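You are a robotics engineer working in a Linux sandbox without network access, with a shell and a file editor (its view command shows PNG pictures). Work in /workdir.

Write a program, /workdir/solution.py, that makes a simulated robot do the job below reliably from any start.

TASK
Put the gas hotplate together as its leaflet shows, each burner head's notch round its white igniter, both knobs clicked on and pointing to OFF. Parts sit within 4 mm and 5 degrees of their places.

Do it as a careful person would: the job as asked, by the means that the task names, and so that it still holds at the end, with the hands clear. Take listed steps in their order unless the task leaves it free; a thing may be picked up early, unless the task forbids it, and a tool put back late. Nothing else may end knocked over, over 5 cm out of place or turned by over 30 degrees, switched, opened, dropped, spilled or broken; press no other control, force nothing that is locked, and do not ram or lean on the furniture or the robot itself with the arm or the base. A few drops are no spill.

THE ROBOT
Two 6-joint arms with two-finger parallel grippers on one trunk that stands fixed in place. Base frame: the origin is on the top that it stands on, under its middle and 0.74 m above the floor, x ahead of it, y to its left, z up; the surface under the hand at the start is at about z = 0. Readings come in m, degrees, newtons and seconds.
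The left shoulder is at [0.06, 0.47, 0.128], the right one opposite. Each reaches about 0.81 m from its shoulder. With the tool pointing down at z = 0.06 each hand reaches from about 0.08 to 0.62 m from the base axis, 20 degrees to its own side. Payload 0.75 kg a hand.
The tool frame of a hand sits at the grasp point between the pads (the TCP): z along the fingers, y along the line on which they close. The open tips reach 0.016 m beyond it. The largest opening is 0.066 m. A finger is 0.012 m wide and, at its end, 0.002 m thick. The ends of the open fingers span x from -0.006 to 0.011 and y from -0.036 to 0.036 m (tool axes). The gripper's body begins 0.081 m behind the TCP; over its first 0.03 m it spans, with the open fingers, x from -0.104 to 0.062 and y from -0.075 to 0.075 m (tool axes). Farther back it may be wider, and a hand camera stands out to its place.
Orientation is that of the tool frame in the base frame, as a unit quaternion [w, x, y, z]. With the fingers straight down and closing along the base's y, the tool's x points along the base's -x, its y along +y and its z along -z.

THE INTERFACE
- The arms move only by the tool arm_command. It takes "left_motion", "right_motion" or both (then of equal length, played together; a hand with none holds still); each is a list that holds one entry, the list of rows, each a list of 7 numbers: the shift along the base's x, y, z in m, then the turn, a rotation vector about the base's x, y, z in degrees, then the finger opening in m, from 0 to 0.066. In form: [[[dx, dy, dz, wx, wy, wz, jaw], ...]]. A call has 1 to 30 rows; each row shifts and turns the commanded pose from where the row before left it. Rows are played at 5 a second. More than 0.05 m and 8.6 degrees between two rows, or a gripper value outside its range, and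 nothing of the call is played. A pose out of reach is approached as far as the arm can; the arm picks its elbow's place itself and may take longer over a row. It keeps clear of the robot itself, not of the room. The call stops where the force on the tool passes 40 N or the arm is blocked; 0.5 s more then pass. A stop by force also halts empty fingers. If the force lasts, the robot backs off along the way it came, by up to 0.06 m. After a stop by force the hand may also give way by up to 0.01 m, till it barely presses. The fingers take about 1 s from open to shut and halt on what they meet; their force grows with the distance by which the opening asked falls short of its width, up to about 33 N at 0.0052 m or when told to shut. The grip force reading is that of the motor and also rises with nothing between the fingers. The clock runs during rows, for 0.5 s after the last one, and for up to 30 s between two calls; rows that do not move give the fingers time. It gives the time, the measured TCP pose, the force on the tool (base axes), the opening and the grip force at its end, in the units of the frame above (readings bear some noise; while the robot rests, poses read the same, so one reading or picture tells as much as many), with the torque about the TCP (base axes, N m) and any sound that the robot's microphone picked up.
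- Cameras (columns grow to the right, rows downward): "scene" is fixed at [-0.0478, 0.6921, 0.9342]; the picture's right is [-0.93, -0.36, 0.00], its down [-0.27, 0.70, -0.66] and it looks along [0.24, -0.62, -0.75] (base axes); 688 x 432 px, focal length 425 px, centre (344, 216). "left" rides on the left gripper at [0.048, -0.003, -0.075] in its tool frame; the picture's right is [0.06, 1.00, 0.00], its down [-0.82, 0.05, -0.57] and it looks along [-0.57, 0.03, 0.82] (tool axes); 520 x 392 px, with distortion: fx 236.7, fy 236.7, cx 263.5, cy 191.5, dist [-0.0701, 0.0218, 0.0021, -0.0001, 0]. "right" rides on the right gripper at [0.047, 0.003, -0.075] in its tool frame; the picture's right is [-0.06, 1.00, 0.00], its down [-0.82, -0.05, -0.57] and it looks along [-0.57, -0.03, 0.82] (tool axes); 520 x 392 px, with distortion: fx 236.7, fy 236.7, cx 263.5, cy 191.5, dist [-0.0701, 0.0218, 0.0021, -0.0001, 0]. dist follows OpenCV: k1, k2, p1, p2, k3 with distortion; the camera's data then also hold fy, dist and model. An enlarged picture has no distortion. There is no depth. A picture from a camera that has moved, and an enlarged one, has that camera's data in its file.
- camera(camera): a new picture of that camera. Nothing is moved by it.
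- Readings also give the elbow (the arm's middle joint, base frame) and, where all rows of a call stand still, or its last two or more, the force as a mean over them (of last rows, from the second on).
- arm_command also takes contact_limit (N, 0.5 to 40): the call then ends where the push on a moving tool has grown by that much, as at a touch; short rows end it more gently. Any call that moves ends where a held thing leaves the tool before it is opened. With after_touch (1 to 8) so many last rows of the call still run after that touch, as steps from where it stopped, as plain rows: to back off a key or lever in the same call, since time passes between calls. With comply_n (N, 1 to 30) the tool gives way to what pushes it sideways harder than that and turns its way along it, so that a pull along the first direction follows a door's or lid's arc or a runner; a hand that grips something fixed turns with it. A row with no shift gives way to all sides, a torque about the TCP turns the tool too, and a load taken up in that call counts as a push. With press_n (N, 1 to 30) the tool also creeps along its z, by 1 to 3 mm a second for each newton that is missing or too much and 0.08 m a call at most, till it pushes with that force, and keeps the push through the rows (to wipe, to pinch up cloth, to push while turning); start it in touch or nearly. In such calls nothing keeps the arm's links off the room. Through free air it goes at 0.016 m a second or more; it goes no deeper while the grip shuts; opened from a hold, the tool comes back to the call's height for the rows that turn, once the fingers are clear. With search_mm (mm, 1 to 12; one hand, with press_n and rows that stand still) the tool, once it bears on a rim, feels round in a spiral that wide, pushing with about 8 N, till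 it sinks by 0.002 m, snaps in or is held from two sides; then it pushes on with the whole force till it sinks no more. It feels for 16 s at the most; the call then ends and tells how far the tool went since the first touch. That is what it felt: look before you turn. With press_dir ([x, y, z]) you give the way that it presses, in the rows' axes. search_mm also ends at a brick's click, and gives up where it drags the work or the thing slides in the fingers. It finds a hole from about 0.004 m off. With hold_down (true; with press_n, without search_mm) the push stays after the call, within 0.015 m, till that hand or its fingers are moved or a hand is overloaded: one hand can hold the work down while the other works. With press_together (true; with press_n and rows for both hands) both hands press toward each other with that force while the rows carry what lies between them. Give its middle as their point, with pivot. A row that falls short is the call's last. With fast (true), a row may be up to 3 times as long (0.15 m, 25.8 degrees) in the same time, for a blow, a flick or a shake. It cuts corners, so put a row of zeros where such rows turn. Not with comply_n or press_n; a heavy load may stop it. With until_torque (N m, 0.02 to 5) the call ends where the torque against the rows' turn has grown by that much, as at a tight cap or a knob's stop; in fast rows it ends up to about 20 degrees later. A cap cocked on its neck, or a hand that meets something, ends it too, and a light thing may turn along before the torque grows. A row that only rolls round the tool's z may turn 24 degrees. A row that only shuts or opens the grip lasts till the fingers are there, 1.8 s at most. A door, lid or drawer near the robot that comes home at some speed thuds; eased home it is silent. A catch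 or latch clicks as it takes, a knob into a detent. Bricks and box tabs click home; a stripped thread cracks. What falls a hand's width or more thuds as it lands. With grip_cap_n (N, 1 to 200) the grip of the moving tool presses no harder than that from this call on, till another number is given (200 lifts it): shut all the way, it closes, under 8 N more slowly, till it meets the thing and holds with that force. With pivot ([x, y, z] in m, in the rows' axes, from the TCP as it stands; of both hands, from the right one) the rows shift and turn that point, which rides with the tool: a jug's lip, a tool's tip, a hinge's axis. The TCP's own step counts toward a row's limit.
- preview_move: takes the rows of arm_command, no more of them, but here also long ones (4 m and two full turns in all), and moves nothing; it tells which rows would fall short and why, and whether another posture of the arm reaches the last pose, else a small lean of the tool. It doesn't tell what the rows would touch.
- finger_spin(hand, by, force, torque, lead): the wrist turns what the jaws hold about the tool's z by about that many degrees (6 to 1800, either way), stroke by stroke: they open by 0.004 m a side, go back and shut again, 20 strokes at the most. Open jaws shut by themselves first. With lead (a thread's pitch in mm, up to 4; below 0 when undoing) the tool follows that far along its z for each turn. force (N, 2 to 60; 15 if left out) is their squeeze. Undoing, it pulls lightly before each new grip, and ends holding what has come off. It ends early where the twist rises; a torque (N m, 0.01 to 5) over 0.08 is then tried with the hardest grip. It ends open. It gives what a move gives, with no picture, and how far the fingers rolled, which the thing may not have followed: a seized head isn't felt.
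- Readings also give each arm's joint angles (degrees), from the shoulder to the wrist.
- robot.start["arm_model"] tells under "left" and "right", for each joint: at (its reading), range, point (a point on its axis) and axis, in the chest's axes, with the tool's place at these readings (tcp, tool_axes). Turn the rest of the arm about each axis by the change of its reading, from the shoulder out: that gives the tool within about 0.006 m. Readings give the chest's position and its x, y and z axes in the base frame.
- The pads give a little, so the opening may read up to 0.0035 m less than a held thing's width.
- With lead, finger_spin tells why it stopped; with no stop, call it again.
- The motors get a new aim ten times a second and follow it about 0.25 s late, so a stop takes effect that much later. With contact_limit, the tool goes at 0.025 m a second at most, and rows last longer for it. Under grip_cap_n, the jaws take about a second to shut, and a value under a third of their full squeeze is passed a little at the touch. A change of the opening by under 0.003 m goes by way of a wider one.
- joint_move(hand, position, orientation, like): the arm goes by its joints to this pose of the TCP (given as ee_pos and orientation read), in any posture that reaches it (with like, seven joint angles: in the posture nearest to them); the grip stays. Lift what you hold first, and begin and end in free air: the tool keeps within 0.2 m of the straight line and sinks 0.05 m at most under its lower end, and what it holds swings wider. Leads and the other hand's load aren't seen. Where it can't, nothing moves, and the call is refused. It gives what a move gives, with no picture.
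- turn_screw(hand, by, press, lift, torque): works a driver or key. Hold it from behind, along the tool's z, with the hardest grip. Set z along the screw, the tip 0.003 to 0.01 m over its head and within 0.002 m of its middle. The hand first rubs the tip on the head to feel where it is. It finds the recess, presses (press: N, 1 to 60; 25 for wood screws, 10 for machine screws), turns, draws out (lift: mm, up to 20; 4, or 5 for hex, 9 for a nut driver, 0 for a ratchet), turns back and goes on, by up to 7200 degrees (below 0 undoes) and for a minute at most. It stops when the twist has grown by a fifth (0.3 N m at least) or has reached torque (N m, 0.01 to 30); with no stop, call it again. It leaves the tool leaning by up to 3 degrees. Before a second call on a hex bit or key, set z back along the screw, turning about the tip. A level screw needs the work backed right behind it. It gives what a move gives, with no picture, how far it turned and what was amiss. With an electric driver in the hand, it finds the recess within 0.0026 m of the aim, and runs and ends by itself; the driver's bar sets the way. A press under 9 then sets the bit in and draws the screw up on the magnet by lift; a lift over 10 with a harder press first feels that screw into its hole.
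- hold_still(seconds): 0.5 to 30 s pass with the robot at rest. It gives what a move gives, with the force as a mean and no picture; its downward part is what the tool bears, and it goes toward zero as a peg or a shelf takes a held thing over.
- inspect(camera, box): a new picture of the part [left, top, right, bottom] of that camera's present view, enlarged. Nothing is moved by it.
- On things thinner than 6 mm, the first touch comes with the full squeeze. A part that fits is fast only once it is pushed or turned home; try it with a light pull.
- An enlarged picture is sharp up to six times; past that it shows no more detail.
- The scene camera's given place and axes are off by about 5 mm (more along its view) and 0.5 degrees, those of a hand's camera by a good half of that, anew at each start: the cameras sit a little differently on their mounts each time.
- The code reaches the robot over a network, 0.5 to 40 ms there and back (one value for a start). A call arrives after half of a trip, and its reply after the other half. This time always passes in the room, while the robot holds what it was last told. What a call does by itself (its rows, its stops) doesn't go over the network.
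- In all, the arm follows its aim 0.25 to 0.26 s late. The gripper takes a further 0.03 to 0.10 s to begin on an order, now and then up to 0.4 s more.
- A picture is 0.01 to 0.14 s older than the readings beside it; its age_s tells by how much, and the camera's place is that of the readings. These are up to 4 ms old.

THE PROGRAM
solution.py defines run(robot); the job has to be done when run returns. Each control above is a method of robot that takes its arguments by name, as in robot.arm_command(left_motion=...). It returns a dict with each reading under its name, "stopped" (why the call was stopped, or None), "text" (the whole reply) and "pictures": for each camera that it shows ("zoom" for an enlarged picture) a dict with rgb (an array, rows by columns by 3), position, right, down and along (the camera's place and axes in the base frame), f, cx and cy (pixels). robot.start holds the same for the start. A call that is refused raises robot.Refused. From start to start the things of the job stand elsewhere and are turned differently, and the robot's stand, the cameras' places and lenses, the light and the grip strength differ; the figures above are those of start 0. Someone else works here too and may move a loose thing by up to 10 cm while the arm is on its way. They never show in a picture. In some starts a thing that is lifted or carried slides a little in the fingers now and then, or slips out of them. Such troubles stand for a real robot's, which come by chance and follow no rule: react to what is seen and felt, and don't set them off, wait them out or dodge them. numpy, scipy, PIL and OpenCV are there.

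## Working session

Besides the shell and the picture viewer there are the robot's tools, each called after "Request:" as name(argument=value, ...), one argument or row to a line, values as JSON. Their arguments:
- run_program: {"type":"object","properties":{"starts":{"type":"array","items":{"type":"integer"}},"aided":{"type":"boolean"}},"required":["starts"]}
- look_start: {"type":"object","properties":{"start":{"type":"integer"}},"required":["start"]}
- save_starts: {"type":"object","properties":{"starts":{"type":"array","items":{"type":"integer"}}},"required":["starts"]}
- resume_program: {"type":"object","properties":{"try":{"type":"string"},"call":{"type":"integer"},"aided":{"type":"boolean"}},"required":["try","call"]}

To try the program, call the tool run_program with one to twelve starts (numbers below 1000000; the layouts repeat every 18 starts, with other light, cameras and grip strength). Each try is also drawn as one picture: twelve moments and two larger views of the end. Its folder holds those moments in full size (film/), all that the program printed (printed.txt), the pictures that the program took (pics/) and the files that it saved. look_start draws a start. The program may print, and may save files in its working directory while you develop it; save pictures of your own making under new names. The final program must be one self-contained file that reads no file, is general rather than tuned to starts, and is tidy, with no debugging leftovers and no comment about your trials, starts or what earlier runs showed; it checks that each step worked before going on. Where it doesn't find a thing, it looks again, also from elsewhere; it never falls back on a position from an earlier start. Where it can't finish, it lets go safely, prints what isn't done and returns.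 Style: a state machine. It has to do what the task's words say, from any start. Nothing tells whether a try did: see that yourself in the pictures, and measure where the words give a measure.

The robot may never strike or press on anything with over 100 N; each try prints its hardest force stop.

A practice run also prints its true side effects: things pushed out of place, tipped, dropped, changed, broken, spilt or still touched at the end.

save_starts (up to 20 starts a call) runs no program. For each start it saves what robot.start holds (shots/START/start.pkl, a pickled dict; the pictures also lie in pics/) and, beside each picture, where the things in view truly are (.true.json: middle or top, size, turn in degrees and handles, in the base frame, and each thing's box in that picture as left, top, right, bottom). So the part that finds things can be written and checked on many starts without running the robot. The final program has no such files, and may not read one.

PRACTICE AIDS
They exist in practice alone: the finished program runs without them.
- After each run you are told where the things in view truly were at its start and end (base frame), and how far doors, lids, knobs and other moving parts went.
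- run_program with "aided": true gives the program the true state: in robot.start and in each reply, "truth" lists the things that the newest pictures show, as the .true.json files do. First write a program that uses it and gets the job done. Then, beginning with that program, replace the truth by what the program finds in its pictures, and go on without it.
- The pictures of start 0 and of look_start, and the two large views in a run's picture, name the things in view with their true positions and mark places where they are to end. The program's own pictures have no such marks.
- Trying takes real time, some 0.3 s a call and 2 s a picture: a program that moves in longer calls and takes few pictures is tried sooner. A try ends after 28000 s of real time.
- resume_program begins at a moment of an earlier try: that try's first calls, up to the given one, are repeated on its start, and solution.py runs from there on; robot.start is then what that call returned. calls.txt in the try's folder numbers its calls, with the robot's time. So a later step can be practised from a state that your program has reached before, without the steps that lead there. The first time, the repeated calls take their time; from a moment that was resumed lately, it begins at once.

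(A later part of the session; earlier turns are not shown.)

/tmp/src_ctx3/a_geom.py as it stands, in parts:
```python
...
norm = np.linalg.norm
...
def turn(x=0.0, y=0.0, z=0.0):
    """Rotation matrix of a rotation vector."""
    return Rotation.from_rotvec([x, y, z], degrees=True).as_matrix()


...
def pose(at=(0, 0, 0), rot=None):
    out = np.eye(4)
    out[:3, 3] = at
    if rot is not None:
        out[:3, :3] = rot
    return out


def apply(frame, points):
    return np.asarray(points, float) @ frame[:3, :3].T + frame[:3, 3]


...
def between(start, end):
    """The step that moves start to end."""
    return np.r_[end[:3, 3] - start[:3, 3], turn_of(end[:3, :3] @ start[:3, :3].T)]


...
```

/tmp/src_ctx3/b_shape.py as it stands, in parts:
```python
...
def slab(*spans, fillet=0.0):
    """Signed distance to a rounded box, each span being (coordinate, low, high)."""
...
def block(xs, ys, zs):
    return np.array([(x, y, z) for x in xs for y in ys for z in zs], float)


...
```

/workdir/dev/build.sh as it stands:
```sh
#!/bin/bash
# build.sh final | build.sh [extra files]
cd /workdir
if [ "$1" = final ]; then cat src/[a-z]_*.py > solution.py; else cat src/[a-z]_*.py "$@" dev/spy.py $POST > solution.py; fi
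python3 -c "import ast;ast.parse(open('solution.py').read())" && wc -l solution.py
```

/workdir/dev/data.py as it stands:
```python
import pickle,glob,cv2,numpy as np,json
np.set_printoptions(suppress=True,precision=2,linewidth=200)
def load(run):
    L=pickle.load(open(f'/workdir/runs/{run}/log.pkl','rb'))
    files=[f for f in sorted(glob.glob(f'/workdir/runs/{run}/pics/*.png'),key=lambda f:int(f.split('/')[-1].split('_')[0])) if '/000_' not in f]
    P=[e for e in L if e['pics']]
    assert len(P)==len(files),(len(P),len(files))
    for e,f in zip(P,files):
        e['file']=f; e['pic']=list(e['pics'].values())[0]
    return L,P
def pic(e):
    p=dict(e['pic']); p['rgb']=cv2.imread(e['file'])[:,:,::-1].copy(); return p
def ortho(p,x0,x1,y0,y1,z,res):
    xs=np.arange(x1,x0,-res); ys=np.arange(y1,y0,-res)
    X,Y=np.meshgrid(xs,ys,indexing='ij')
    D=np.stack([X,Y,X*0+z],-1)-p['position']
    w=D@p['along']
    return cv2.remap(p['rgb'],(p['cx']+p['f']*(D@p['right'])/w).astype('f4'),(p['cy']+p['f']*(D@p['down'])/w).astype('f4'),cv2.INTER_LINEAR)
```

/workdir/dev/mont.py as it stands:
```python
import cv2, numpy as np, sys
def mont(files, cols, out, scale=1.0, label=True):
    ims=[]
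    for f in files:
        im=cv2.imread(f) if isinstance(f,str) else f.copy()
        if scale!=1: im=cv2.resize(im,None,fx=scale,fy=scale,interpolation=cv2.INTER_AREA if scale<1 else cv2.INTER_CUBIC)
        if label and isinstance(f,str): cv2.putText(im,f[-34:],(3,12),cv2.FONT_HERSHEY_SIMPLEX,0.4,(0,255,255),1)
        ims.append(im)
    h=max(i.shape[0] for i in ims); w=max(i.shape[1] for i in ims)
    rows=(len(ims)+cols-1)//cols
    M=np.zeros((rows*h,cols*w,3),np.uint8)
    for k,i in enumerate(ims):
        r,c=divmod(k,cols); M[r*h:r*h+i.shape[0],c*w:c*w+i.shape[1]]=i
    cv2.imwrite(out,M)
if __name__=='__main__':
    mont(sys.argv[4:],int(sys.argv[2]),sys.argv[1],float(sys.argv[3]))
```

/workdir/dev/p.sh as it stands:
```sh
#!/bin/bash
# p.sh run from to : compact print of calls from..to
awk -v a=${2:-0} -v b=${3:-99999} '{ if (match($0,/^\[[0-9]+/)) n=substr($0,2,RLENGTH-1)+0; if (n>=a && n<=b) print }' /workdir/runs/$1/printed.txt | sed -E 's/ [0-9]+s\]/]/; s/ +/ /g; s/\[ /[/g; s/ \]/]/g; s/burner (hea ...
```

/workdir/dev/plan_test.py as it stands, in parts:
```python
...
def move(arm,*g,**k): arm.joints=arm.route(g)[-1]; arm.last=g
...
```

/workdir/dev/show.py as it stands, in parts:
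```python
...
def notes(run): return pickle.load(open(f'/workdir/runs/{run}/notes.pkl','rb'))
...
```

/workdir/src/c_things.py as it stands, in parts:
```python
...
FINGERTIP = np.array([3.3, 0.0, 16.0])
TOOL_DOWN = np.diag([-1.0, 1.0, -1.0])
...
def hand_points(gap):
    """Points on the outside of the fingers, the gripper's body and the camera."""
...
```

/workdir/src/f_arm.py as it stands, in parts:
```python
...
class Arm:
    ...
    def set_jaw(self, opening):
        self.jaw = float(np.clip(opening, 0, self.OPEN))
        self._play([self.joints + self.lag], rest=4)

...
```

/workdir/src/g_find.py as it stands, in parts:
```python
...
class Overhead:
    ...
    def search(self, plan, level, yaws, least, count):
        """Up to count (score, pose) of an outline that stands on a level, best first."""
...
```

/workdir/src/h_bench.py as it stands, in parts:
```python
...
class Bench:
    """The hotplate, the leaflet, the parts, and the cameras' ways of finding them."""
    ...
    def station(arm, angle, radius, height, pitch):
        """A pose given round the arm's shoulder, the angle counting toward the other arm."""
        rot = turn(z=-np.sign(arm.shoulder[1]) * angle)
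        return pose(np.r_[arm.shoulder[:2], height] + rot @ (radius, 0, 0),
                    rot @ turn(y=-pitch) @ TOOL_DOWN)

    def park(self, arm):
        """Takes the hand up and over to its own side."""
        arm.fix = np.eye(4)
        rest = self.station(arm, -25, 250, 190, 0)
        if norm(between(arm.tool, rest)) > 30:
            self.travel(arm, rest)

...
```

View /workdir/pics/m1.png

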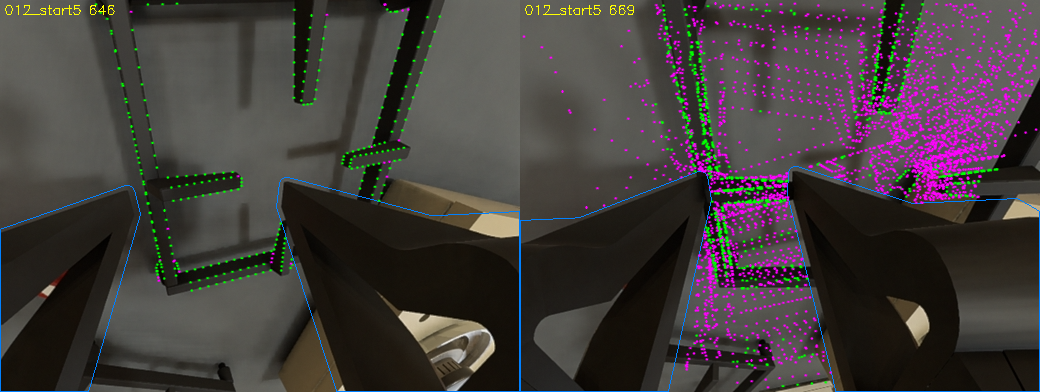

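```bash
cd /workdir/dev; cat > /tmp/g.py <<'E'
from core import *
import sys
for run in sys.argv[1:]:
    L,P=load(run); N=pickle.load(open(f'/workdir/runs/{run}/notes.pkl','rb'))
    S=[m for m in N if m['what']=='state']
    k=0
    for i,m in enumerate(S):
        if m['name']=='grasp' and m['kind']=='grate':
            end=next(s['n'] for s in S[i:] if s['name'] in('release','recover','finish'))
            g=[];f=0
            for e in L[m['n']:end]:
                for side in('left','right'):
                    a=e['args'].get(side+'_motion')
                    if a and a[0][0][6]==0: g.append(round(e[side+'_finger_gap']*1000,1)); f=max(f,e[side+'_gripper_force'])
            k+=1
            if k<6: print(run,m['n'],f'F{f:.0f}',len(g),g[:7],g[7::6])
E
PYTHONPATH=. python3 /tmp/g.py 012_start0 012_start5 012_start7 012_start17 011_start3 011_start0 011_start4 011_start7; cd ..; for s in 0 7 17; do W=200 dev/p.sh 012_start$s | grep -A1 "load grate" | grep "grip vs" | head -12; done
```

```text
[766] grip vs plan [0.2 -3.5 -3.4 4.9 1.1 -0.] gap 41.7
[770] grip vs plan [0.1 -3.6 -3.4 5.1 1.1 0.] gap 41.7
[777] grip vs plan [0.1 -4.6 -3.9 6.6 1.1 -0.] gap 41.2
[783] grip vs plan [0.1 -4.6 -4. 6.6 1.2 0.] gap 41.2
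[851] grip vs plan [0.2 1.3 -1.8 -0.8 -0.8 -0.8] gap 41.5
[856] grip vs plan [-2.2 3. -2.2 -4.6 -1.3 0.1] gap 41.5
[863] grip vs plan [-2.3 3.1 -2.3 -4.8 -1.4 0.] gap 41.5
[868] grip vs plan [-2.3 3.2 -2.4 -4.8 -1.5 -0.] gap 41.5
[715] grip vs plan [0.2 1.1 -2.2 -1.6 0.2 0.] gap 43.0
[719] grip vs plan [-0.1 1.1 -2. -1.6 0.2 -0.] gap 43.0
[725] grip vs plan [-0. 1.2 -1.9 -1.6 0.3 -0.1] gap 43.0
[730] grip vs plan [-0. 1.1 -2.1 -1.7 0.2 0.] gap 43.0
[792] grip vs plan [0.2 3.1 -2.4 -4.1 0.1 -2.] gap 42.0
[940] grip vs plan [-2.2 0.3 -0.7 0.1 -3. -0.2] gap 43.1
[944] grip vs plan [-3.2 0.6 0. -0.2 -4.6 0.2] gap 42.7
[951] grip vs plan [-3.3 0.6 0.1 -0.2 -4.7 0.1] gap 42.7
[956] grip vs plan [-3.3 0.6 0.1 -0.2 -4.7 0.2] gap 42.7
[711] grip vs plan [-1.7 -3.3 -2. 5.1 -0.3 0.] gap 41.9
[792] grip vs plan [-0.2 -3.3 -2.4 4.6 -0. 0.2] gap 41.6
[848] grip vs plan [4.4 1.8 -2.6 -1.4 3.1 0.6] gap 40.3
[852] grip vs plan [4.3 1.9 -1.7 -1.6 3.7 1.] gap 40.3
[859] grip vs plan [3.7 1.9 -2.4 -1.5 2.4 0.9] gap 40.3
[864] grip vs plan [3.7 1.9 -2.7 -1.5 2.1 1.] gap 40.3
[909] grip vs plan [3.6 2.2 -2.3 -1.9 2.4 0.9] gap 40.5
[915] grip vs plan [3.6 2.1 -2.6 -1.7 2.1 0.9] gap 40.5
[920] grip vs plan [3.5 2.3 -2.7 -1.8 1.9 0.8] gap 40.5
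[975] grip vs plan [4.1 2.3 -2.4 -2. 2.4 -0.2] gap 40.5
[981] grip vs plan [4.1 2.4 -2.5 -2.1 2.3 -0.3] gap 40.5
[986] grip vs plan [4.2 2.4 -2.7 -2.1 2.3 -0.3] gap 40.5Traceback (most recent call last):
  File "/tmp/g.py", line 1, in <module>
    from core import *
  File "/workdir/dev/core.py", line 2, in <module>
    for _f in sorted(glob.glob('/workdir/src/[a-z]_*.py')): exec(compile(open(_f).read(),_f,'exec'))
                                                            ~~~~^^^^^^^^^^^^^^^^^^^^^^^^^^^^^^^^^^^^
  File "/workdir/src/a_geom.py", line 11, in <module>
    import cv2
ModuleNotFoundError: No module named 'cv2'
```

```bash
cd /workdir/dev; cp /tmp/g.py gaps.py; python3 gaps.py 012_start0 012_start5 012_start7 012_start17 011_start3 011_start0 011_start4 011_start7
```

```text
012_start0 739 F33 33 [43.1, 42.7, 41.8, 41.8, 41.7, 41.7, 41.7] [41.7, 41.2, 41.2, 40.8, 41.1]
012_start0 823 F32 32 [43.0, 42.6, 42.0, 41.5, 41.5, 41.5, 41.5] [41.5, 41.5, 41.5, 41.5, 41.5]
012_start5 646 F33 5 [42.6, 41.5, 36.6, 35.2, 35.2] []
012_start5 691 F33 5 [42.8, 42.1, 41.4, 36.3, 0.0] []
012_start5 736 F33 4 [43.2, 41.6, 36.0, 0.0] []
012_start5 813 F33 4 [42.8, 41.6, 36.2, 0.0] []
012_start5 855 F33 5 [43.2, 42.3, 41.5, 35.5, 0.1] []
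012_start7 686 F21 32 [43.7, 43.0, 43.0, 43.0, 43.0, 43.0, 43.0] [43.0, 43.0, 43.0, 42.9, 42.9]
012_start7 770 F20 21 [43.0, 42.0, 42.0, 42.0, 42.0, 42.0, 42.0] [42.0, 42.0, 41.8]
012_start7 832 F20 4 [43.3, 43.1, 43.1, 0.1] []
012_start7 917 F20 35 [43.3, 43.0, 43.0, 43.0, 43.0, 43.1, 43.1] [42.7, 42.7, 42.7, 42.7, 42.7]
012_start17 689 F32 7 [42.9, 41.9, 41.9, 41.9, 41.9, 41.9, 0.0] []
012_start17 770 F33 9 [43.2, 42.1, 41.9, 41.6, 41.6, 41.6, 41.6] [41.2]
012_start17 818 F33 174 [40.3, 40.3, 40.3, 40.3, 40.3, 40.3, 40.3] [40.3, 40.3, 40.5, 40.6, 40.6, 40.5, 40.5, 40.5, 40.5, 40.5, 40.5, 40.5, 40.5, 40.5, 40.5, 40.5, 40.5, 40.8, 40.8, 40.5, 40.5, 40.5, 40.5, 40.3, 40.3, 40.3, 40.6, 40.3]
012_start17 1058 F33 8 [43.3, 42.3, 41.7, 41.7, 41.7, 41.7, 41.7] [41.5]
012_start17 1162 F32 28 [43.1, 42.5, 42.3, 41.3, 41.3, 41.3, 41.3] [41.3, 41.5, 41.5, 41.5]
011_start3 772 F31 26 [6.4, 6.4, 6.4, 6.4, 6.4, 6.4, 6.4] [6.4, 6.4, 6.4, 6.4]
011_start3 844 F30 5 [6.8, 6.8, 6.8, 6.8, 6.8] []
011_start0 705 F34 89 [6.5, 6.5, 6.5, 6.5, 6.5, 6.5, 6.5] [6.5, 6.5, 6.5, 6.5, 6.5, 6.5, 6.5, 6.9, 6.5, 6.5, 6.5, 6.5, 6.4, 6.6]
011_start0 854 F34 27 [6.5, 6.5, 6.5, 6.5, 6.5, 6.5, 6.5] [6.5, 6.8, 6.8, 6.8]
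011_start0 927 F34 40 [6.7, 6.7, 6.7, 6.7, 6.7, 6.7, 6.7] [6.7, 6.7, 6.7, 6.7, 6.7, 6.7]
011_start4 762 F34 33 [6.4, 6.4, 6.4, 6.4, 6.4, 6.4, 6.4] [6.4, 6.4, 6.4, 6.4, 6.4]
011_start4 843 F34 69 [6.7, 6.7, 6.7, 6.7, 6.7, 6.7, 6.7] [6.7, 6.6, 6.6, 6.5, 6.5, 6.5, 6.5, 6.6, 6.6, 6.6, 6.7]
011_start7 725 F21 31 [6.8, 6.8, 6.8, 6.8, 6.8, 7.0, 7.3] [7.3, 7.3, 7.4, 7.4]
011_start7 801 F20 26 [6.7, 6.7, 6.7, 6.7, 6.7, 6.7, 6.7] [7.3, 7.5, 7.0, 7.0]
011_start7 869 F21 42 [6.8, 6.8, 6.8, 6.8, 6.8, 6.8, 6.8] [6.9, 8.0, 7.5, 7.6, 7.2, 7.1]
```

```bash
cd /workdir; for r in 011_start3 011_start0 011_start4 011_start7; do echo $r; W=200 dev/p.sh $r | awk '/APPROACH/{g=($0~/grate/); if(g) print} g&&/grip vs/{print}' | cut -c1-120; done; ls runs | head -40
```

```text
011_start3
[758] APPROACH grate right burner -1 from [443. -374. -2.] to [372. -154. 56.] cost 3.57 lean 0 yaws -157 179
[798] grip vs plan [-1.3 -0.2 0.7 0.9 0.2 0.2] gap 6.4
[802] grip vs plan [-1.1 -0.6 0.4 1.7 -0.3 -0.] gap 6.4
[807] grip vs plan [-0.9 -0.6 0.5 1.5 -0.3 0.1] gap 6.4
[812] grip vs plan [-0.9 -0.6 0.6 1.4 -0.2 0.1] gap 6.4
[831] APPROACH grate right burner 1 from [81. -308. -1.] to [374. 22. 56.] cost 3.85 lean 0 yaws -85 -1
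011_start0
[692] APPROACH grate right burner -1 from [206. -298. -1.] to [368. -106. 56.] cost 3.64 lean 0 yaws -103 -91
[730] grip vs plan [-0.1 0.3 0.9 -0.7 0.6 0.4] gap 6.5
[734] grip vs plan [-0.1 0.3 1.1 -0.7 0.6 0.3] gap 6.5
[740] grip vs plan [0.2 0.2 1.2 -0.6 1. 0.6] gap 6.5
[745] grip vs plan [0.1 0.3 1.2 -0.7 1. 0.6] gap 6.5
[765] grip vs plan [0.1 0.3 0.5 -0.7 1.5 0.3] gap 6.5
[773] grip vs plan [0.5 0.2 0.7 -0.6 2. 0.6] gap 6.5
[778] grip vs plan [0.2 0.4 0.7 -0.9 1.6 0.3] gap 6.5
[802] grip vs plan [0.2 0.1 0.3 -0.5 2.1 0.4] gap 6.5
[806] grip vs plan [-0.1 0.3 0.2 -0.8 1.7 0.2] gap 6.5
[813] grip vs plan [0.4 0.1 0.4 -0.5 2.3 0.6] gap 6.5
[841] APPROACH grate right burner 0 from [459. -320. 0.] to [126. 130. 0.] cost 5.50 lean 0 yaws -176 179
[883] grip vs plan [0.3 -0.3 0.5 0.5 0.4 -0.3] gap 6.5
[886] grip vs plan [-1.3 -0.5 4.7 1.1 -3.1 -0.5] gap 6.8
[913] APPROACH grate left burner 1 from [127. 132. -2.] to [369. 70. 56.] cost 3.55 lean 0 yaws 179 89
[951] grip vs plan [0.5 -0. 0.5 0.3 1.8 -1.1] gap 6.7
[955] grip vs plan [-0.8 -0.6 0.4 1.2 -0.1 -0.] gap 6.7
[961] grip vs plan [-0.5 -0.7 0.4 1.2 0.2 -0.2] gap 6.7
[965] grip vs plan [-0.3 -0.6 0.4 1.1 0.5 -0.3] gap 6.7
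011_start4
[751] APPROACH grate right burner -1 from [135. -285. -2.] to [373. -150. 56.] cost 3.43 lean 0 yaws -99 -90
[788] grip vs plan [-0.8 -0.2 1.4 -0.6 0.9 0.8] gap 6.4
[792] grip vs plan [-1.6 0.2 1.1 -1.4 -0.1 0.5] gap 6.4
[799] grip vs plan [-1.5 -0.1 1.6 -0.7 0.6 0.4] gap 6.4
[803] grip vs plan [0.5 0.4 3.2 -2.1 3.2 0.9] gap 6.4
[831] APPROACH grate right burner 1 from [402. -334. -1.] to [372. 26. 56.] cost 3.96 lean 0 yaws 83 0
[872] grip vs plan [-1.1 -0.8 -2.4 0.7 -1.7 0.7] gap 6.7
[877] grip vs plan [-0.8 -0.1 -1. -0.8 -0.9 0.4] gap 6.6
[882] grip vs plan [-1.7 0.8 0.6 -2.5 -1.7 0.1] gap 6.6
[888] grip vs plan [-1.7 -0.5 1.6 -1.8 -0.8 -0.] gap 6.6
[910] grip vs plan [-1.7 0.6 0.4 -2.1 -2.1 0.1] gap 6.5
[914] grip vs plan [-1.8 0.6 0.5 -2.2 -2.3 0.2] gap 6.5
[921] grip vs plan [-0.2 0.4 0.1 -1.9 -0.3 0.2] gap 6.5
011_start7
[713] APPROACH grate right burner -1 from [186. -259. -1.] to [321. -52. 56.] cost 3.35 lean 0 yaws -100 -90
[748] grip vs plan [1.7 0.2 0.8 -0.9 1.5 0.6] gap 6.8
[752] grip vs plan [3.9 -0.4 4. 0.4 4.3 1.9] gap 7.3
[758] grip vs plan [0.9 1.8 5.2 -4.5 -0.1 0.3] gap 7.3
[763] grip vs plan [0.8 1.9 5.4 -4.7 -0.2 0.2] gap 7.3
[789] APPROACH grate right burner 0 from [363. -237. -1.] to [96. -130. 0.] cost 5.62 lean 0 yaws 175 180
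[827] grip vs plan [0.3 -0. 1.3 0.1 0.9 0.2] gap 6.7
[830] grip vs plan [-2. 0.4 3. 1. -4.7 -0.7] gap 7.4
[855] APPROACH grate left burner 1 from [96. -131. -1.] to [322. 124. 56.] cost 3.86 lean 0 yaws 179 180
[898] grip vs plan [-1. 2.5 2.3 -5. -1.2 -0.4] gap 8.0
[902] grip vs plan [-3.5 -2.5 5. -1.9 -5.1 -0.] gap 9.1
[908] grip vs plan [-2.4 -0.6 5.3 -2.2 -2.9 0.4] gap 7.9
[913] grip vs plan [-2.6 3.3 4.1 -6.3 -2.9 -0.2] gap 7.2
002_start1
003_start13
004_start13
005_start13
005_start2
006_start13
007_start0
007_start17
007_start2
008_start11
008_start3
009_start11
009_start3
010_start11
010_start3
010_start7
011_start0
011_start11
011_start3
011_start4
011_start7
012_start0
012_start11
012_start17
012_start3
012_start5
012_start7
```

```bash
cd /workdir; W=220 dev/p.sh 012_start0 965 1520 | grep "APPROACH knob\|REPLY" | sed -E 's/.*(cost.*)/\1/; s/.*"(row.*)/   \1/' | paste - - | cut -c1-170 | head -26; cat dev/x_survey.py | head -30; python3 - <<'E'
import pickle,numpy as np
s=pickle.load(open('/workdir/shots/0/start.pkl','rb'))
print(s['arm_model']['right'])
E
```

```text
cost 6.14 lean 20 yaws -140 180	   row 1 (row 1: the arm would meet the robot's body; short by 0.011 m and 1.0 degrees)"}
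cost 7.64 lean 20 yaws -141 180	   row 1 (row 1: the arm would meet the robot's body; short by 0.011 m and 0.0 degrees)"}
cost 9.14 lean 20 yaws -141 180	   row 1 (row 1: the arm would meet the robot's body; short by 0.011 m and 0.0 degrees)"}
cost 10.64 lean 20 yaws -141 180	   row 1 (row 1: the arm would meet the robot's body; short by 0.003 m and 0.0 degrees)"}
cost 12.14 lean 20 yaws -140 180	   row 1 (row 1: the arm would meet the robot's body; short by 0.011 m and 0.0 degrees)"}
cost 13.65 lean 20 yaws -140 180	   row 2 (row 2: the arm would meet the robot's body; short by 0.011 m and 0.0 degrees)"}
cost 15.14 lean 20 yaws -141 180	   row 1 (row 1: the arm would meet the robot's body; short by 0.012 m and 0.0 degrees)"}
cost 16.65 lean 20 yaws -140 180	   row 1 (row 1: the arm would meet the robot's body; short by 0.01 m and 0.0 degrees)"}
cost 18.13 lean 20 yaws -141 180	   row 1 (row 1: the arm would meet the robot's body; short by 0.011 m and 0.0 degrees)"}
cost 19.64 lean 20 yaws -141 180	   row 1 (row 1: the arm would meet the robot's body; short by 0.012 m and 0.0 degrees)"}
cost 21.14 lean 20 yaws -139 180	   row 1 (row 1: the arm would meet the robot's body; short by 0.003 m and 0.0 degrees)"}
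cost 22.63 lean 20 yaws -141 180	   row 1 (row 1: the arm would meet the robot's body; short by 0.012 m and 0.0 degrees)"}
cost 24.13 lean 20 yaws -141 180	   row 1 (row 1: the arm would meet the robot's body; short by 0.01 m and 0.0 degrees)"}
cost 25.64 lean 20 yaws -141 180	   row 1 (row 1: the arm would meet the robot's body; short by 0.012 m and 0.0 degrees)"}
cost 27.12 lean 20 yaws -141 180	   row 2 (row 2: the arm would meet the robot's body; short by 0.005 m and 0.0 degrees)"}
cost 28.64 lean 20 yaws -141 180	   row 2 (row 2: the arm would meet the robot's body; short by 0.008 m and 0.0 degrees)"}
cost 30.14 lean 20 yaws -141 180	   row 1 (row 1: the arm would meet the robot's body; short by 0.003 m and 0.0 degrees)"}
cost 31.64 lean 20 yaws -141 180	   row 1 (row 1: the arm would meet the robot's body; short by 0.006 m and 0.0 degrees)"}
cost 33.14 lean 20 yaws -140 180	   row 1 (row 1: the arm would meet the robot's body; short by 0.007 m and 0.0 degrees)"}
cost 34.64 lean 20 yaws -140 180	   row 1 (row 1: the arm would meet the robot's body; short by 0.012 m and 0.0 degrees)"}
cost 36.15 lean 20 yaws -140 180	   row 1 (row 1: the arm would meet the robot's body; short by 0.005 m and 0.0 degrees)"}
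cost 37.64 lean 20 yaws -140 180	   row 1 (row 1: the arm would meet the robot's body; short by 0.006 m and 0.0 degrees)"}
cost 39.13 lean 20 yaws -141 180	   row 1 (row 1: the arm would meet the robot's body; short by 0.011 m and 0.0 degrees)"}
cost 40.64 lean 20 yaws -141 180	   row 1 (row 1: the arm would meet the robot's body; short by 0.011 m and 0.0 degrees)"}
cost 42.14 lean 20 yaws -141 180	   row 1 (row 1: the arm would meet the robot's body; short by 0.012 m and 0.0 degrees)"}
def run(robot):
    b=Bench(robot)
    for a in b.arms: b.park(a)
    seen=b.find_plate(b.scene); say('plate',vec(seen))
    b.calibrate(sum((b.sight_plate(a) for a in b.arms),[]))
    b.correct_scene_camera(seen); b.find_leaflet()
    b.lacking=lambda: list(LEAFLET_ORDER)
    for a in b.arms:
        b.sweep(a,[(0,170,240,5),(0,310,240,5),(8,420,240,12),(35,300,240,5),(60,180,240,8),(85,230,240,12)])
        b.park(a)
    say([(p.kind.name,p.frame[:2,3].round()) for p in b.parts])
    for s in(1,-1):
        for x in(0,330): b.scene(block((x,x+400),(s*100,s*650),(0,)))
{'at': [50.15, 7.0, 0.0, 78.83, -0.04, 94.81, 50.0], 'range': [[-175.0, 175.0], [-104.0, 70.0], [0.0, 0.0], [2.0, 178.0], [-175.0, 175.0], [-105.0, 126.0], [-175.0, 175.0]], 'point': [[0.06, -0.47, -0.048], [0.06, -0.47, 0.0], [0.06, -0.47, 0.0], [0.1213, -0.3966, 0.2905], [0.2491, -0.2434, 0.3051], [0.313, -0.1668, 0.3124], [0.3123, -0.1678, 0.2076]], 'axis': [[0.0, 0.0, 1.0], [-0.7677, 0.6408, 0.0], [0.0, 0.0, 0.0], [-0.7677, 0.6408, 0.0], [0.6391, 0.7657, 0.0728], [-0.7677, 0.6408, -0.0006], [-0.0066, -0.0089, -0.9999]], 'slides': [False, False, False, False, False, False, False], 'tcp': [0.3118, -0.1686, 0.1126], 'tool_axes': [[-1.0, -0.0018, 0.0058], [-0.0019, 1.0, -0.0089], [-0.0058, -0.0089, -0.9999]]}
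```

```bash
cd /workdir/dev; cat > x_probe.py <<'E'
def run(robot):
    b=Bench(robot); arm=b.arms[1]
    b.park(b.arms[0])
    arm.move(b.station(arm,11,220,200,0))
    R=robot._r; out=[]
    def preview(tools):
        rows=[]; t=arm.tool
        for g in tools:
            s=between(t,g); rows.append([*map(float,s[:3]/1000),*map(float,s[3:]),arm.jaw/1000]); t=g
        return R.preview_move(right_motion=[rows])
    k=0
    for yaw in (0,30,60,90,120,150,-150,-90):
        top=b.station(arm,11,220,200,0); top[:3,:3]=turn(z=yaw)@top[:3,:3]
        arm.move(top)
        for lean in (0,20,40):
            for z in (15,60):
                rot=turn(z=11)@turn(y=lean)@turn(z=yaw)@TOOL_DOWN
                T=[pose(np.r_[arm.shoulder[:2],z]+turn(z=11)@(r,0,0)-rot@FINGERTIP,rot) for r in range(230,89,-5)]
                r=preview(T)
                if k<2: print(r)
                k+=1
                out.append((yaw,lean,z,r))
    pickle.dump(out,open('probe.pkl','wb'))
E
cd ..; dev/build.sh dev/x_probe.py
```

```text
2159 solution.py
```

Request:
run_program(
  starts=[0],
  aided=true,
)

```text
start 0: the program ran to its end; ended at 42 s after 60 calls; force stops 0; side effects: none; picture: runs/013_start0/film.png
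truly, at the start (base frame, m): drip pan middle [0.322, 0.287, 0.01], turned -104.0 degrees; burner head middle [0.559, 0.274, 0.01], turned 105.0 degrees; burner cap middle [0.224, 0.405, 0.008], turned 44.0 degrees; small grate middle [0.467, -0.318, 0.021], turned -85.0 degrees; drip pan middle [0.073, 0.15, 0.01], turned 154.0 degrees; burner head middle [0.432, 0.439, 0.01], turned 114.0 degrees; burner cap middle [0.512, -0.448, 0.008], turned -166.0 degrees; small grate middle [0.213, -0.3, 0.021], turned -102.0 degrees; red knob middle [0.189, -0.445, 0.014], turned -50.0 degrees; red knob middle [0.334, -0.464, 0.014], turned -134.0 degrees; gas hotplate middle [0.349, -0.015, 0.039], turned -90.0 degrees; hotplate leaflet middle [0.642, -0.011, 0.133], turned -93.0 degrees
truly, at the end (base frame, m): drip pan middle [0.322, 0.287, 0.01], turned -104.0 degrees; burner head middle [0.559, 0.274, 0.01], turned 105.0 degrees; burner cap middle [0.224, 0.405, 0.008], turned 44.0 degrees; small grate middle [0.467, -0.318, 0.021], turned -85.0 degrees; drip pan middle [0.073, 0.15, 0.01], turned 154.0 degrees; burner head middle [0.432, 0.439, 0.01], turned 114.0 degrees; burner cap middle [0.512, -0.448, 0.008], turned -166.0 degrees; small grate middle [0.213, -0.3, 0.021], turned -102.0 degrees; red knob middle [0.189, -0.445, 0.014], turned -50.0 degrees; red knob middle [0.334, -0.464, 0.014], turned -134.0 degrees; linen tray middle [0.375, 0.87, 0.023], turned 0.0 degrees; gas hotplate middle [0.349, -0.015, 0.039], turned -90.0 degrees
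                                                                                                                                                                                                                                                                                                                                                                                                                                                                                                                                                                                                                                                                                                                                                                                                                                                                                                                                                                                                                                                                                                                                                                                                                                                                                                                                                                                                                                                                                                                                                                                                                                                                                                                                                                                                                                                                                                                                                                                                                                                                                                                                                                                                                                                                                                                                                                                                                                                                                                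                                                                                                  .
```

```bash
cd /workdir; head -c 1500 runs/013_start0/printed.txt; python3 - <<'E'
import pickle,re
print()
for yaw,lean,z,r in pickle.load(open('/workdir/runs/013_start0/probe.pkl','rb')):
    m=re.search(r'row (\d+): ([^;]*); short by ([\d.]+)',r['text'])
    print(yaw,lean,z,m and (235-5*int(m[1]),m[2][-22:],m[3]),end=' | ' if z==15 else '\n')
E
```

```text
{'stopped': None, 'text': "right hand would fall short: row 22, 23, 24, 25, 26, 27, 28, 29 (row 22: the arm would meet the robot's body; short by 0.006 m and 0.0 degrees; no clear posture reaches the last pose from here)", 'right hand would fall short': "row 22, 23, 24, 25, 26, 27, 28, 29 (row 22: the arm would meet the robot's body; short by 0.006 m and 0.0 degrees; no clear posture reaches the last pose from here)", 'truth': [{'name': 'drip pan', 'centre': [0.322, 0.287, 0.01], 'size': [0.116, 0.116, 0.02], 'yaw': -104.0, 'tilt': 0, 'foot_top_z': [0.0, 0.02]}, {'name': 'burner head', 'centre': [0.559, 0.274, 0.01], 'size': [0.06, 0.06, 0.02], 'yaw': 105.0, 'tilt': 0, 'foot_top_z': [0.0, 0.02]}, {'name': 'burner cap', 'centre': [0.224, 0.405, 0.008], 'size': [0.045, 0.045, 0.015], 'yaw': 44.0, 'tilt': 0, 'foot_top_z': [0.0, 0.015]}, {'name': 'small grate', 'centre': [0.467, -0.318, 0.021], 'size': [0.139, 0.139, 0.042], 'yaw': -85.0, 'tilt': 0, 'foot_top_z': [0.0, 0.042]}, {'name': 'drip pan', 'centre': [0.073, 0.15, 0.01], 'size': [0.116, 0.116, 0.02], 'yaw': 154.0, 'tilt': 0, 'foot_top_z': [0.0, 0.02]}, {'name': 'burner head', 'centre': [0.432, 0.439, 0.01], 'size': [0.06, 0.06, 0.02], 'yaw': 114.0, 'tilt': 0, 'foot_top_z': [0.0, 0.02]}, {'name': 'burner cap', 'centre': [0.512, -0.448, 0.008], 'size': [0.045, 0.045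, 0.015], 'yaw': -166.0, 'tilt': 0, 'foot_top_z': [0.0, 0.015]}, {'name': 'small grate', 'centre': [0.213, -0.3, 0.021], 'size': [0.139, 0.139, 0.042], 'yaw': -1
0 0 15 (125, " meet the robot's body", '0.006') | 0 0 60 (110, " meet the robot's body", '0.008')
0 20 15 (105, " meet the robot's body", '0.007') | 0 20 60 (110, " meet the robot's body", '0.006')
0 40 15 (100, " meet the robot's body", '0.007') | 0 40 60 (110, " meet the robot's body", '0.005')
30 0 15 (155, " meet the robot's body", '0.005') | 30 0 60 (135, " meet the robot's body", '0.003')
30 20 15 (130, " meet the robot's body", '0.003') | 30 20 60 (130, " meet the robot's body", '0.003')
30 40 15 (125, " meet the robot's body", '0.004') | 30 40 60 (125, " meet the robot's body", '0.004')
60 0 15 (170, " meet the robot's body", '0.007') | 60 0 60 (150, " meet the robot's body", '0.008')
60 20 15 (145, " meet the robot's body", '0.004') | 60 20 60 (140, " meet the robot's body", '0.005')
60 40 15 (135, " meet the robot's body", '0.005') | 60 40 60 (135, " meet the robot's body", '0.005')
90 0 15 (170, " meet the robot's body", '0.005') | 90 0 60 (150, " meet the robot's body", '0.008')
90 20 15 (145, " meet the robot's body", '0.006') | 90 20 60 (140, " meet the robot's body", '0.007')
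90 40 15 (135, " meet the robot's body", '0.007') | 90 40 60 (120, " meet the robot's body", '0.007')
120 0 15 (170, " meet the robot's body", '0.004') | 120 0 60 (145, " meet the robot's body", '0.004')
120 20 15 (140, " meet the robot's body", '0.006') | 120 20 60 (130, " meet the robot's body", '0.007')
120 40 15 (125, " meet the robot's body", '0.005') | 120 40 60 (125, " meet the robot's body", '0.004')
150 0 15 (155, " meet the robot's body", '0.006') | 150 0 60 (130, " meet the robot's body", '0.006')
150 20 15 (130, " meet the robot's body", '0.006') | 150 20 60 (120, " meet the robot's body", '0.006')
150 40 15 (120, " meet the robot's body", '0.004') | 150 40 60 (120, " meet the robot's body", '0.004')
-150 0 15 (160, " meet the robot's body", '0.006') | -150 0 60 (140, " meet the robot's body", '0.004')
-150 20 15 (135, " meet the robot's body", '0.005') | -150 20 60 (130, " meet the robot's body", '0.004')
-150 40 15 (125, " meet the robot's body", '0.004') | -150 40 60 (125, " meet the robot's body", '0.005')
-90 0 15 (170, " meet the robot's body", '0.006') | -90 0 60 (150, " meet the robot's body", '0.008')
-90 20 15 (145, " meet the robot's body", '0.007') | -90 20 60 (140, " meet the robot's body", '0.007')
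-90 40 15 (135, " meet the robot's body", '0.007') | -90 40 60 (120, " meet the robot's body", '0.008')
```

```bash
cd /workdir/dev; cat > x_probe.py <<'E'
def run(robot):
    b=Bench(robot); arm=b.arms[1]
    b.park(b.arms[0])
    R=robot._r; out=[]; rng=np.random.default_rng(int(robot.start['left_ee_pos'][0]*1e4))
    def preview(tools):
        rows=[]; t=arm.tool
        for g in tools:
            s=between(t,g); rows.append([*map(float,s[:3]/1000),*map(float,s[3:]),arm.jaw/1000]); t=g
        return R.preview_move(right_motion=[rows])
    for what in ('foot','mast'):
      for k in range(14):
        yaw=rng.uniform(-150,150) if what=='foot' else rng.uniform(-160,160); ang=rng.uniform(-20,70) if what=='foot' else 80
        top=b.station(arm,ang,230 if what=='foot' else 430,200,0); top[:3,:3]=turn(z=yaw)@top[:3,:3]
        arm.jaw=rng.choice([66,54,26,16]).item()
        try: arm.move(top)
        except Trouble as t: print(t); continue
        arm.set_jaw(arm.jaw)
        for j in range(7):
            lean=rng.choice([0,0,10,-10,20,-20,30,-30]); z=rng.choice([5,15,40,70,110,160])
            rot=top[:3,:3]@turn(y=lean)
            if what=='foot': T=[pose(np.r_[arm.shoulder[:2],z]+turn(z=ang)@(r,0,0)-rot@FINGERTIP,rot) for r in range(240,90,-5)]
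            else:
                a=rng.uniform(-80,40)
                T=[pose(np.r_[0,0,z]+turn(z=a)@(r,0,0)-rot@FINGERTIP,rot) for r in range(200,50,-5)]
            out.append((what,arm.gap,T,preview(T)['text'],arm.lag))
    pickle.dump(out,open('probe.pkl','wb'))
E
cd ..; dev/build.sh dev/x_probe.py
```

```text
2162 solution.py
```

Request:
run_program(
  starts=[0],
  aided=true,
)

```text
start 0: the program ran to its end; ended at 206 s after 263 calls; force stops 0; side effects: none; picture: runs/014_start0/film.png
truly, at the start (base frame, m): drip pan middle [0.322, 0.287, 0.01], turned -104.0 degrees; burner head middle [0.559, 0.274, 0.01], turned 105.0 degrees; burner cap middle [0.224, 0.405, 0.008], turned 44.0 degrees; small grate middle [0.467, -0.318, 0.021], turned -85.0 degrees; drip pan middle [0.073, 0.15, 0.01], turned 154.0 degrees; burner head middle [0.432, 0.439, 0.01], turned 114.0 degrees; burner cap middle [0.512, -0.448, 0.008], turned -166.0 degrees; small grate middle [0.213, -0.3, 0.021], turned -102.0 degrees; red knob middle [0.189, -0.445, 0.014], turned -50.0 degrees; red knob middle [0.334, -0.464, 0.014], turned -134.0 degrees; gas hotplate middle [0.349, -0.015, 0.039], turned -90.0 degrees; hotplate leaflet middle [0.642, -0.011, 0.133], turned -93.0 degrees
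truly, at the end (base frame, m): drip pan middle [0.322, 0.287, 0.01], turned -104.0 degrees; burner head middle [0.559, 0.274, 0.01], turned 105.0 degrees; burner cap middle [0.224, 0.405, 0.008], turned 44.0 degrees; small grate middle [0.467, -0.318, 0.021], turned -85.0 degrees; drip pan middle [0.073, 0.15, 0.01], turned 154.0 degrees; burner head middle [0.432, 0.439, 0.01], turned 114.0 degrees; burner cap middle [0.512, -0.448, 0.008], turned -166.0 degrees; small grate middle [0.213, -0.3, 0.021], turned -102.0 degrees; red knob middle [0.189, -0.445, 0.014], turned -50.0 degrees; red knob middle [0.334, -0.464, 0.014], turned -134.0 degrees; gas hotplate middle [0.349, -0.015, 0.039], turned -90.0 degrees; linen tray middle [0.375, 0.87, 0.023], turned 0.0 degrees
                                                                                                                                                                                                                                                                                                                                                                                                                                                                                                                                                                                                                                                                                                                                                                                                                                                                                                                                                                                                                                                                                                                                                                                                                                                                                                                                                                                                                                                                                                                                                                                                                                                                             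                                                                                                                                                                                                                                                                                                                                                                                                                                                                                                                                                                                                                                                                                                                                                                                                                                                                                                                     .
```

```bash
cd /workdir/dev; cat > body.py <<'E'
from core import *
import re
D=[]
for what,gap,T,text,lag in pickle.load(open('/workdir/runs/014_start0/probe.pkl','rb')):
    m=re.search(r'row (\d+): ([^;]*); short by ([\d.]+)',text)
    if m and 'body' in m[2] and int(m[1])>1: D.append((what,gap,T[int(m[1])-1],1))
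    elif not m: D.append((what,gap,T[-1],0))
print(len(D))
def pts(gap):
    a=gap/2+np.array([0,20,40])
    return np.vstack([block((-28,-3,22),np.r_[a,-a],(16,0,-20,-55)),hand_points(gap)])
def solid(x,y,z):
    mast, foot = np.hypot(x, y), np.hypot(x - 60, np.abs(y) - 470)
    return np.array([
        slab((mast, -49, 49), (z, -50, 48), fillet=1), slab((mast, -37, 37), (z, 0, 115), fillet=5),
        np.hypot(x + 0.35 * np.maximum(z - 100, 0), y) - 22,
        slab((foot, -100, 100), (z, -50, 24)), slab((foot, -80, 80), (z, -50, 100)), slab((foot, -68, 68), (z, -50, 170))])
for what in('foot','mast'):
    R=[]
    for w,gap,T,hit in D:
        if w!=what: continue
        P=pts(gap); S=solid(*apply(T,P).T); i,j=np.unravel_index(S.argmin(),S.shape)
        R.append((round(apply(T,FINGERTIP)[2]),hit,round(S.min()),int(i),int(P[j][2]),int(norm(apply(T,FINGERTIP)[:2]-((60,-470) if w=='foot' else 0)))))
    for z in (5,15,40,70,110,160): print(what,z,' '.join(f"{'' if h else 'ok'}{d}({i},{p},r{r})" for zz,h,d,i,p,r in sorted(R) if zz==z))
E
python3 body.py
```

```text
187
foot 5 -16(4,-62,r130) -15(5,-120,r190) -10(3,16,r105) -10(3,16,r110) -9(4,-62,r150) -8(3,16,r160) -7(4,-62,r130) -7(4,-62,r130) -6(4,-62,r145) -5(4,-62,r145) -4(4,-62,r145) -3(3,0,r165) -2(3,16,r115)
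foot 15 -17(5,-81,r130) -12(5,-81,r180) -9(5,-62,r125) -3(3,0,r165) -3(3,16,r110) -3(3,16,r115) -3(3,16,r140) -2(3,16,r110) 0(3,16,r105) 0(3,16,r115) 0(3,16,r130) 0(3,16,r145) 3(4,-120,r205) 4(5,-81,r160) 4(5,-81,r160) 8(3,16,r175)
foot 40 -42(5,-120,r165) -30(5,-81,r155) -30(5,-81,r155) -24(5,-120,r160) -20(5,-81,r140) -20(5,-81,r140) -19(5,-62,r120) -14(5,-81,r125) -11(5,-81,r145) -9(5,-62,r130) -7(5,-81,r135) -7(5,-81,r135) -6(5,-62,r120) -3(5,-81,r135) -3(5,-81,r155) -3(5,-81,r160) -3(5,-81,r160) 0(5,-62,r125) 4(4,16,r115) 4(5,-62,r130) 9(5,-62,r120) 12(4,0,r160) 12(4,0,r160)
foot 70 -45(5,-81,r145) -37(5,-62,r120) -29(5,-81,r125) -29(5,-81,r140) -15(5,-81,r145) -14(5,-62,r120) -13(5,-62,r125) -12(5,-81,r145) -12(5,-81,r145) -9(4,16,r130) -9(4,16,r130) -5(4,16,r130) -5(5,-62,r120) 4(4,16,r115) 5(4,16,r130) 6(5,-62,r115) 13(4,16,r115) 14(5,-62,r125)
foot 110 ok-41(5,16,r95) ok-40(5,16,r95) ok-34(5,16,r95) ok-32(5,16,r95) ok-31(5,16,r95) ok-3(5,-32,r95) ok3(5,-32,r95) ok3(5,-32,r95) ok6(5,16,r95) ok17(4,16,r95) -38(5,-20,r105) -32(5,-20,r115) -26(5,-62,r115)
foot 160 ok-21(5,16,r95) ok-16(5,16,r95) ok-13(5,16,r95) ok-13(5,16,r95) ok-13(5,16,r95) ok-10(5,16,r95) ok-5(5,0,r95) ok-4(5,16,r95) ok-3(5,16,r95) ok-3(5,16,r95) ok2(5,16,r95) ok3(5,0,r95) ok5(5,0,r95) ok9(5,16,r95) ok12(5,16,r95)
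mast 5 -36(1,-81,r109) -30(1,-62,r90) -28(1,-62,r75) -27(0,16,r75) -24(0,16,r79) -24(0,16,r90) -20(0,16,r85) -20(0,16,r95) -19(2,-81,r75) -17(0,16,r90) -15(2,-81,r80) -10(1,-81,r95) -5(1,-120,r195)
mast 15 -33(0,16,r90) -30(0,16,r69) -30(0,16,r90) -28(0,16,r85) -27(0,16,r94) -27(0,16,r94) -26(0,16,r90) -26(0,16,r95) -25(0,16,r90) -25(1,-81,r115) -23(0,16,r95) -22(0,16,r79) -21(0,16,r60) -19(2,-62,r59) -18(1,-81,r140) -17(1,-81,r115) -16(2,-120,r75) -10(2,-81,r115) -6(2,-81,r120)
mast 40 -32(1,16,r80) -29(1,-20,r80) -28(1,0,r85) -24(1,-62,r84) -22(1,-32,r84) -19(0,16,r95) -18(1,-81,r165) -18(2,-81,r80) -16(2,-81,r90) -14(1,16,r75) -14(2,-120,r75) -14(2,-81,r54) -13(2,-81,r75) -12(1,-43,r74)
mast 70 ok-16(1,16,r55) ok-13(1,16,r54) ok-9(1,16,r54) -28(1,16,r70) -27(1,16,r65) -26(1,0,r79) -25(1,16,r75) -19(1,0,r75) -15(2,-81,r75) -15(2,-81,r80) -13(2,-120,r80) -10(2,-120,r85) -10(2,-120,r90)
mast 110 ok-18(2,-62,r55) ok-16(1,16,r54) ok-16(2,-81,r54) ok-15(2,16,r54) ok-14(2,16,r55) ok-13(2,16,r55) ok-1(2,16,r54) ok11(1,16,r54) -21(1,16,r55) -17(2,-32,r70) -16(1,16,r75) -16(2,-62,r55) -15(1,16,r59) -11(2,-120,r85) -9(2,-81,r85)
mast 160 ok-16(2,-20,r55) ok-16(2,16,r55) ok-13(2,16,r55) ok-12(2,16,r54) ok-10(2,-55,r55) ok-7(2,-81,r54) ok-4(2,0,r54) ok-4(2,16,r55) ok1(2,-81,r55) ok4(2,16,r54) ok14(2,16,r55) ok17(2,16,r54) -17(2,-43,r65) -15(2,0,r60) -5(2,-81,r85)
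```

```bash
cd /workdir; W=170 dev/p.sh 012_start7 380 450 | grep -v "meas.*sup 0.[0-5]" | cut -c1-200; echo; W=200 dev/p.sh 012_start17 255 300 | grep -v "meas.*sup 0.[0-5]"
```

```text
[385] rise 0.0/0 3.8/-3 8.1/-3 15.1/-3 28.3/-3 30.9/-2 stray 1.39
[385] VERIFY
[387] meas head sup 0.95 291 at [100.1 -69.8 -1.5] yaw -3.3 tilt 0.3 d [-1.9 0.2 -1.5 0.1 -0.3 -3.] | T [1.1 1.2 -1.5] yaw -0.3 tilt 0
[387] off target [-1.9 0.2 -1.5 0.1 -0.3 -3.] seated 0
[387] CHOOSE
[388] plate moved False sup 0.76 1505 [0.15 -0.46 -0.63 0.15 -0.17 0.01]
[388] APPROACH head right burner 0 from [100. -70. -1.] to [102. 80. 0.] cost 5.76 lean 10 yaws -123 -135
[392] meas head sup 0.86 296 at [100.5 -67.7 -1.1] yaw -3.5 tilt 0.4 d [0.4 2.1 0.3 0.2 0.1 -0.2] | T [1.5 3.3 -1.1] yaw -0.5 tilt 0
[397] meas head sup 0.87 286 at [100.5 -67.6 -1.] yaw -3.5 tilt 0.3 d [-0. 0.1 0.1 0.3 -0.1 -0.] | T [1.5 3.4 -1.] yaw -0.5 tilt 0
[404] meas head sup 0.87 283 at [100.7 -67.5 -1.] yaw -3.7 tilt 0.4 d [0.2 0.1 0. 0.3 -0.2 -0.2] | T [1.6 3.5 -1.] yaw -0.7 tilt 0
[404] GRASP
[417] lower 12.2/1 10.4/2 8.7/2 5.5/2 4.9/2 3.5/2 1.9/2 0.6/4 0.5/8 stray 1.79
[423] rise 0.0/4 4.5/-3 10.5/-4 19.8/-4 24.8/-4 stray 1.02
[424] load head True sup 0.86 0.86 1 at [99.3 -67.5 24.6] d [-1.1 -1.2 0.6 0.3 -0.3 2.7] | T [1.3 3.4 -0.4] yaw 2.2 tilt 0
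[424] grip vs plan [0.9 -0.3 -0.4 0.1 0.2 -1.9] gap 38.8
[424] CARRY
[426] PUT_DOWN
[427] load head True sup 0.85 0.85 1 at [103. 81.4 122.7] d [0. 0. -0.1 -0. 0.1 -4.7] | T [3. 2.4 -0.3] yaw -2.9 tilt 1
[430] REPLY {'stopped in row 3 (right hand)': 'the held thing left the tool; the commanded pose is now the measured one'}
PUT_DOWN: stopped in row 3 (right hand): the held thing left the tool; the commanded pose is now the measured one
[430] RECOVER
[438] rise 0.0/-0 2.2/-2 2.6/-1 6.4/-1 9.6/-3 18.3/-2 25.0/-2 stray 3.02
[438] SURVEY
[444] meas head sup 0.96 306 at [99.8 79.5 -2.] yaw -12.4 tilt 0.1 d [-0.2 -0.3 -2. 0. -0. -12.4] | T [1.8 2.5 -2.] yaw -0.4 tilt 0
[444] ADD head [99.8 79.5 -2.] tilt 0 | T [1.8 2.5 -2.] yaw -0.4 tilt 0
[444] CHOOSE
[445] plate moved False sup 0.77 1275 [0.08 -0.36 -0.48 0.18 -0.16 0.01]
[445] APPROACH head right burner -1 from [100. 80. -2.] to [321. -52. 62.] cost 2.88 lean 0 yaws -42 -30
[449] meas head sup 0.95 311 at [99.5 80.8 -0.6] yaw -12.3 tilt 0.2 d [-0.4 1.3 1.4 -0.2 -0.1 0.1] | T [1.5 3.8 -0.6] yaw -0.3 tilt 0

[255] bearings True sup 0.84 405 [0.22 0.21 0.04 0.01 -0.02 -0.11]
[256] meas pan sup 0.96 310 at [370.8 -51.3 52.8] yaw 45.2 tilt 0.1 d [-0.4 0.4 -0.2 -0. -0.1 -0.] | T [0.7 0.7 -0.2] yaw 0.0 tilt 0
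[256] off target [-0.4 0.4 -0.2 -0. -0.1 -0.] seated -1
[256] CHOOSE
[257] plate moved False sup 0.76 904 [0.06 0.14 -0.24 -0.03 0.02 -0.01]
[257] APPROACH head left burner 1 from [365. 486. -2.] to [370. 124. 62.] cost 2.20 lean 0 yaws -158 0
[259] meas head sup 0.93 326 at [364.7 485.5 -1.3] yaw -158.6 tilt 1.0 d [-0.7 0. 1. 0.1 -0.5 -0.2] | T [-2.5 2.5 -1.3] yaw 0.4 tilt 0
[264] meas head sup 0.85 324 at [364.8 485.3 -1.1] yaw -158.7 tilt 0.7 d [0.1 -0.2 0.2 0.4 -0.6 -0.1] | T [-2.3 2.2 -1.1] yaw 0.3 tilt 0
[269] meas head sup 0.88 321 at [364.8 485.5 -0.9] yaw -158.7 tilt 0.5 d [0. 0.2 0.2 0.2 -0.4 -0.] | T [-2.3 2.4 -0.9] yaw 0.3 tilt 0
[269] GRASP
[279] lower 13.4/2 10.8/2 9.3/2 8.3/2 6.3/2 3.9/3 2.8/2 1.2/2 -0.7/2 stray 1.4
[286] REPLY {'stopped in row 3 (left hand)': 'the held thing left the tool; the commanded pose is now the measured one'}
[286] rise 0.0/5 1.6/-4 4.4/-5 9.0/-5 17.9/-5 stray 1.29
GRASP: stopped in row 3 (left hand): the held thing left the tool; the commanded pose is now the measured one
[286] RECOVER
[295] rise 0.0/2 0.1/-3 0.6/-3 3.3/-3 5.9/-4 11.9/-4 21.6/-3 25.6/-4 stray 1.33
[295] SURVEY
[298] meas head sup 0.94 327 at [364.5 484.9 -2.2] yaw -158.8 tilt 0.7 d [0.7 -0.3 -2.2 0.9 0.1 -158.8] | T [-2.6 2.9 -2.2] yaw 0.2 tilt 0
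[298] ADD head [364.5 484.9 -2.2] tilt 1 | T [-2.6 2.9 -2.2] yaw 0.2 tilt 0
[298] CHOOSE
[299] plate moved False sup 0.8 1542 [0.05 -0. -0.2 -0.13 0.09 -0.03]
[299] APPROACH head left burner 1 from [365. 485. -2.] to [370. 124. 62.] cost 2.35 lean 0 yaws -129 30
```

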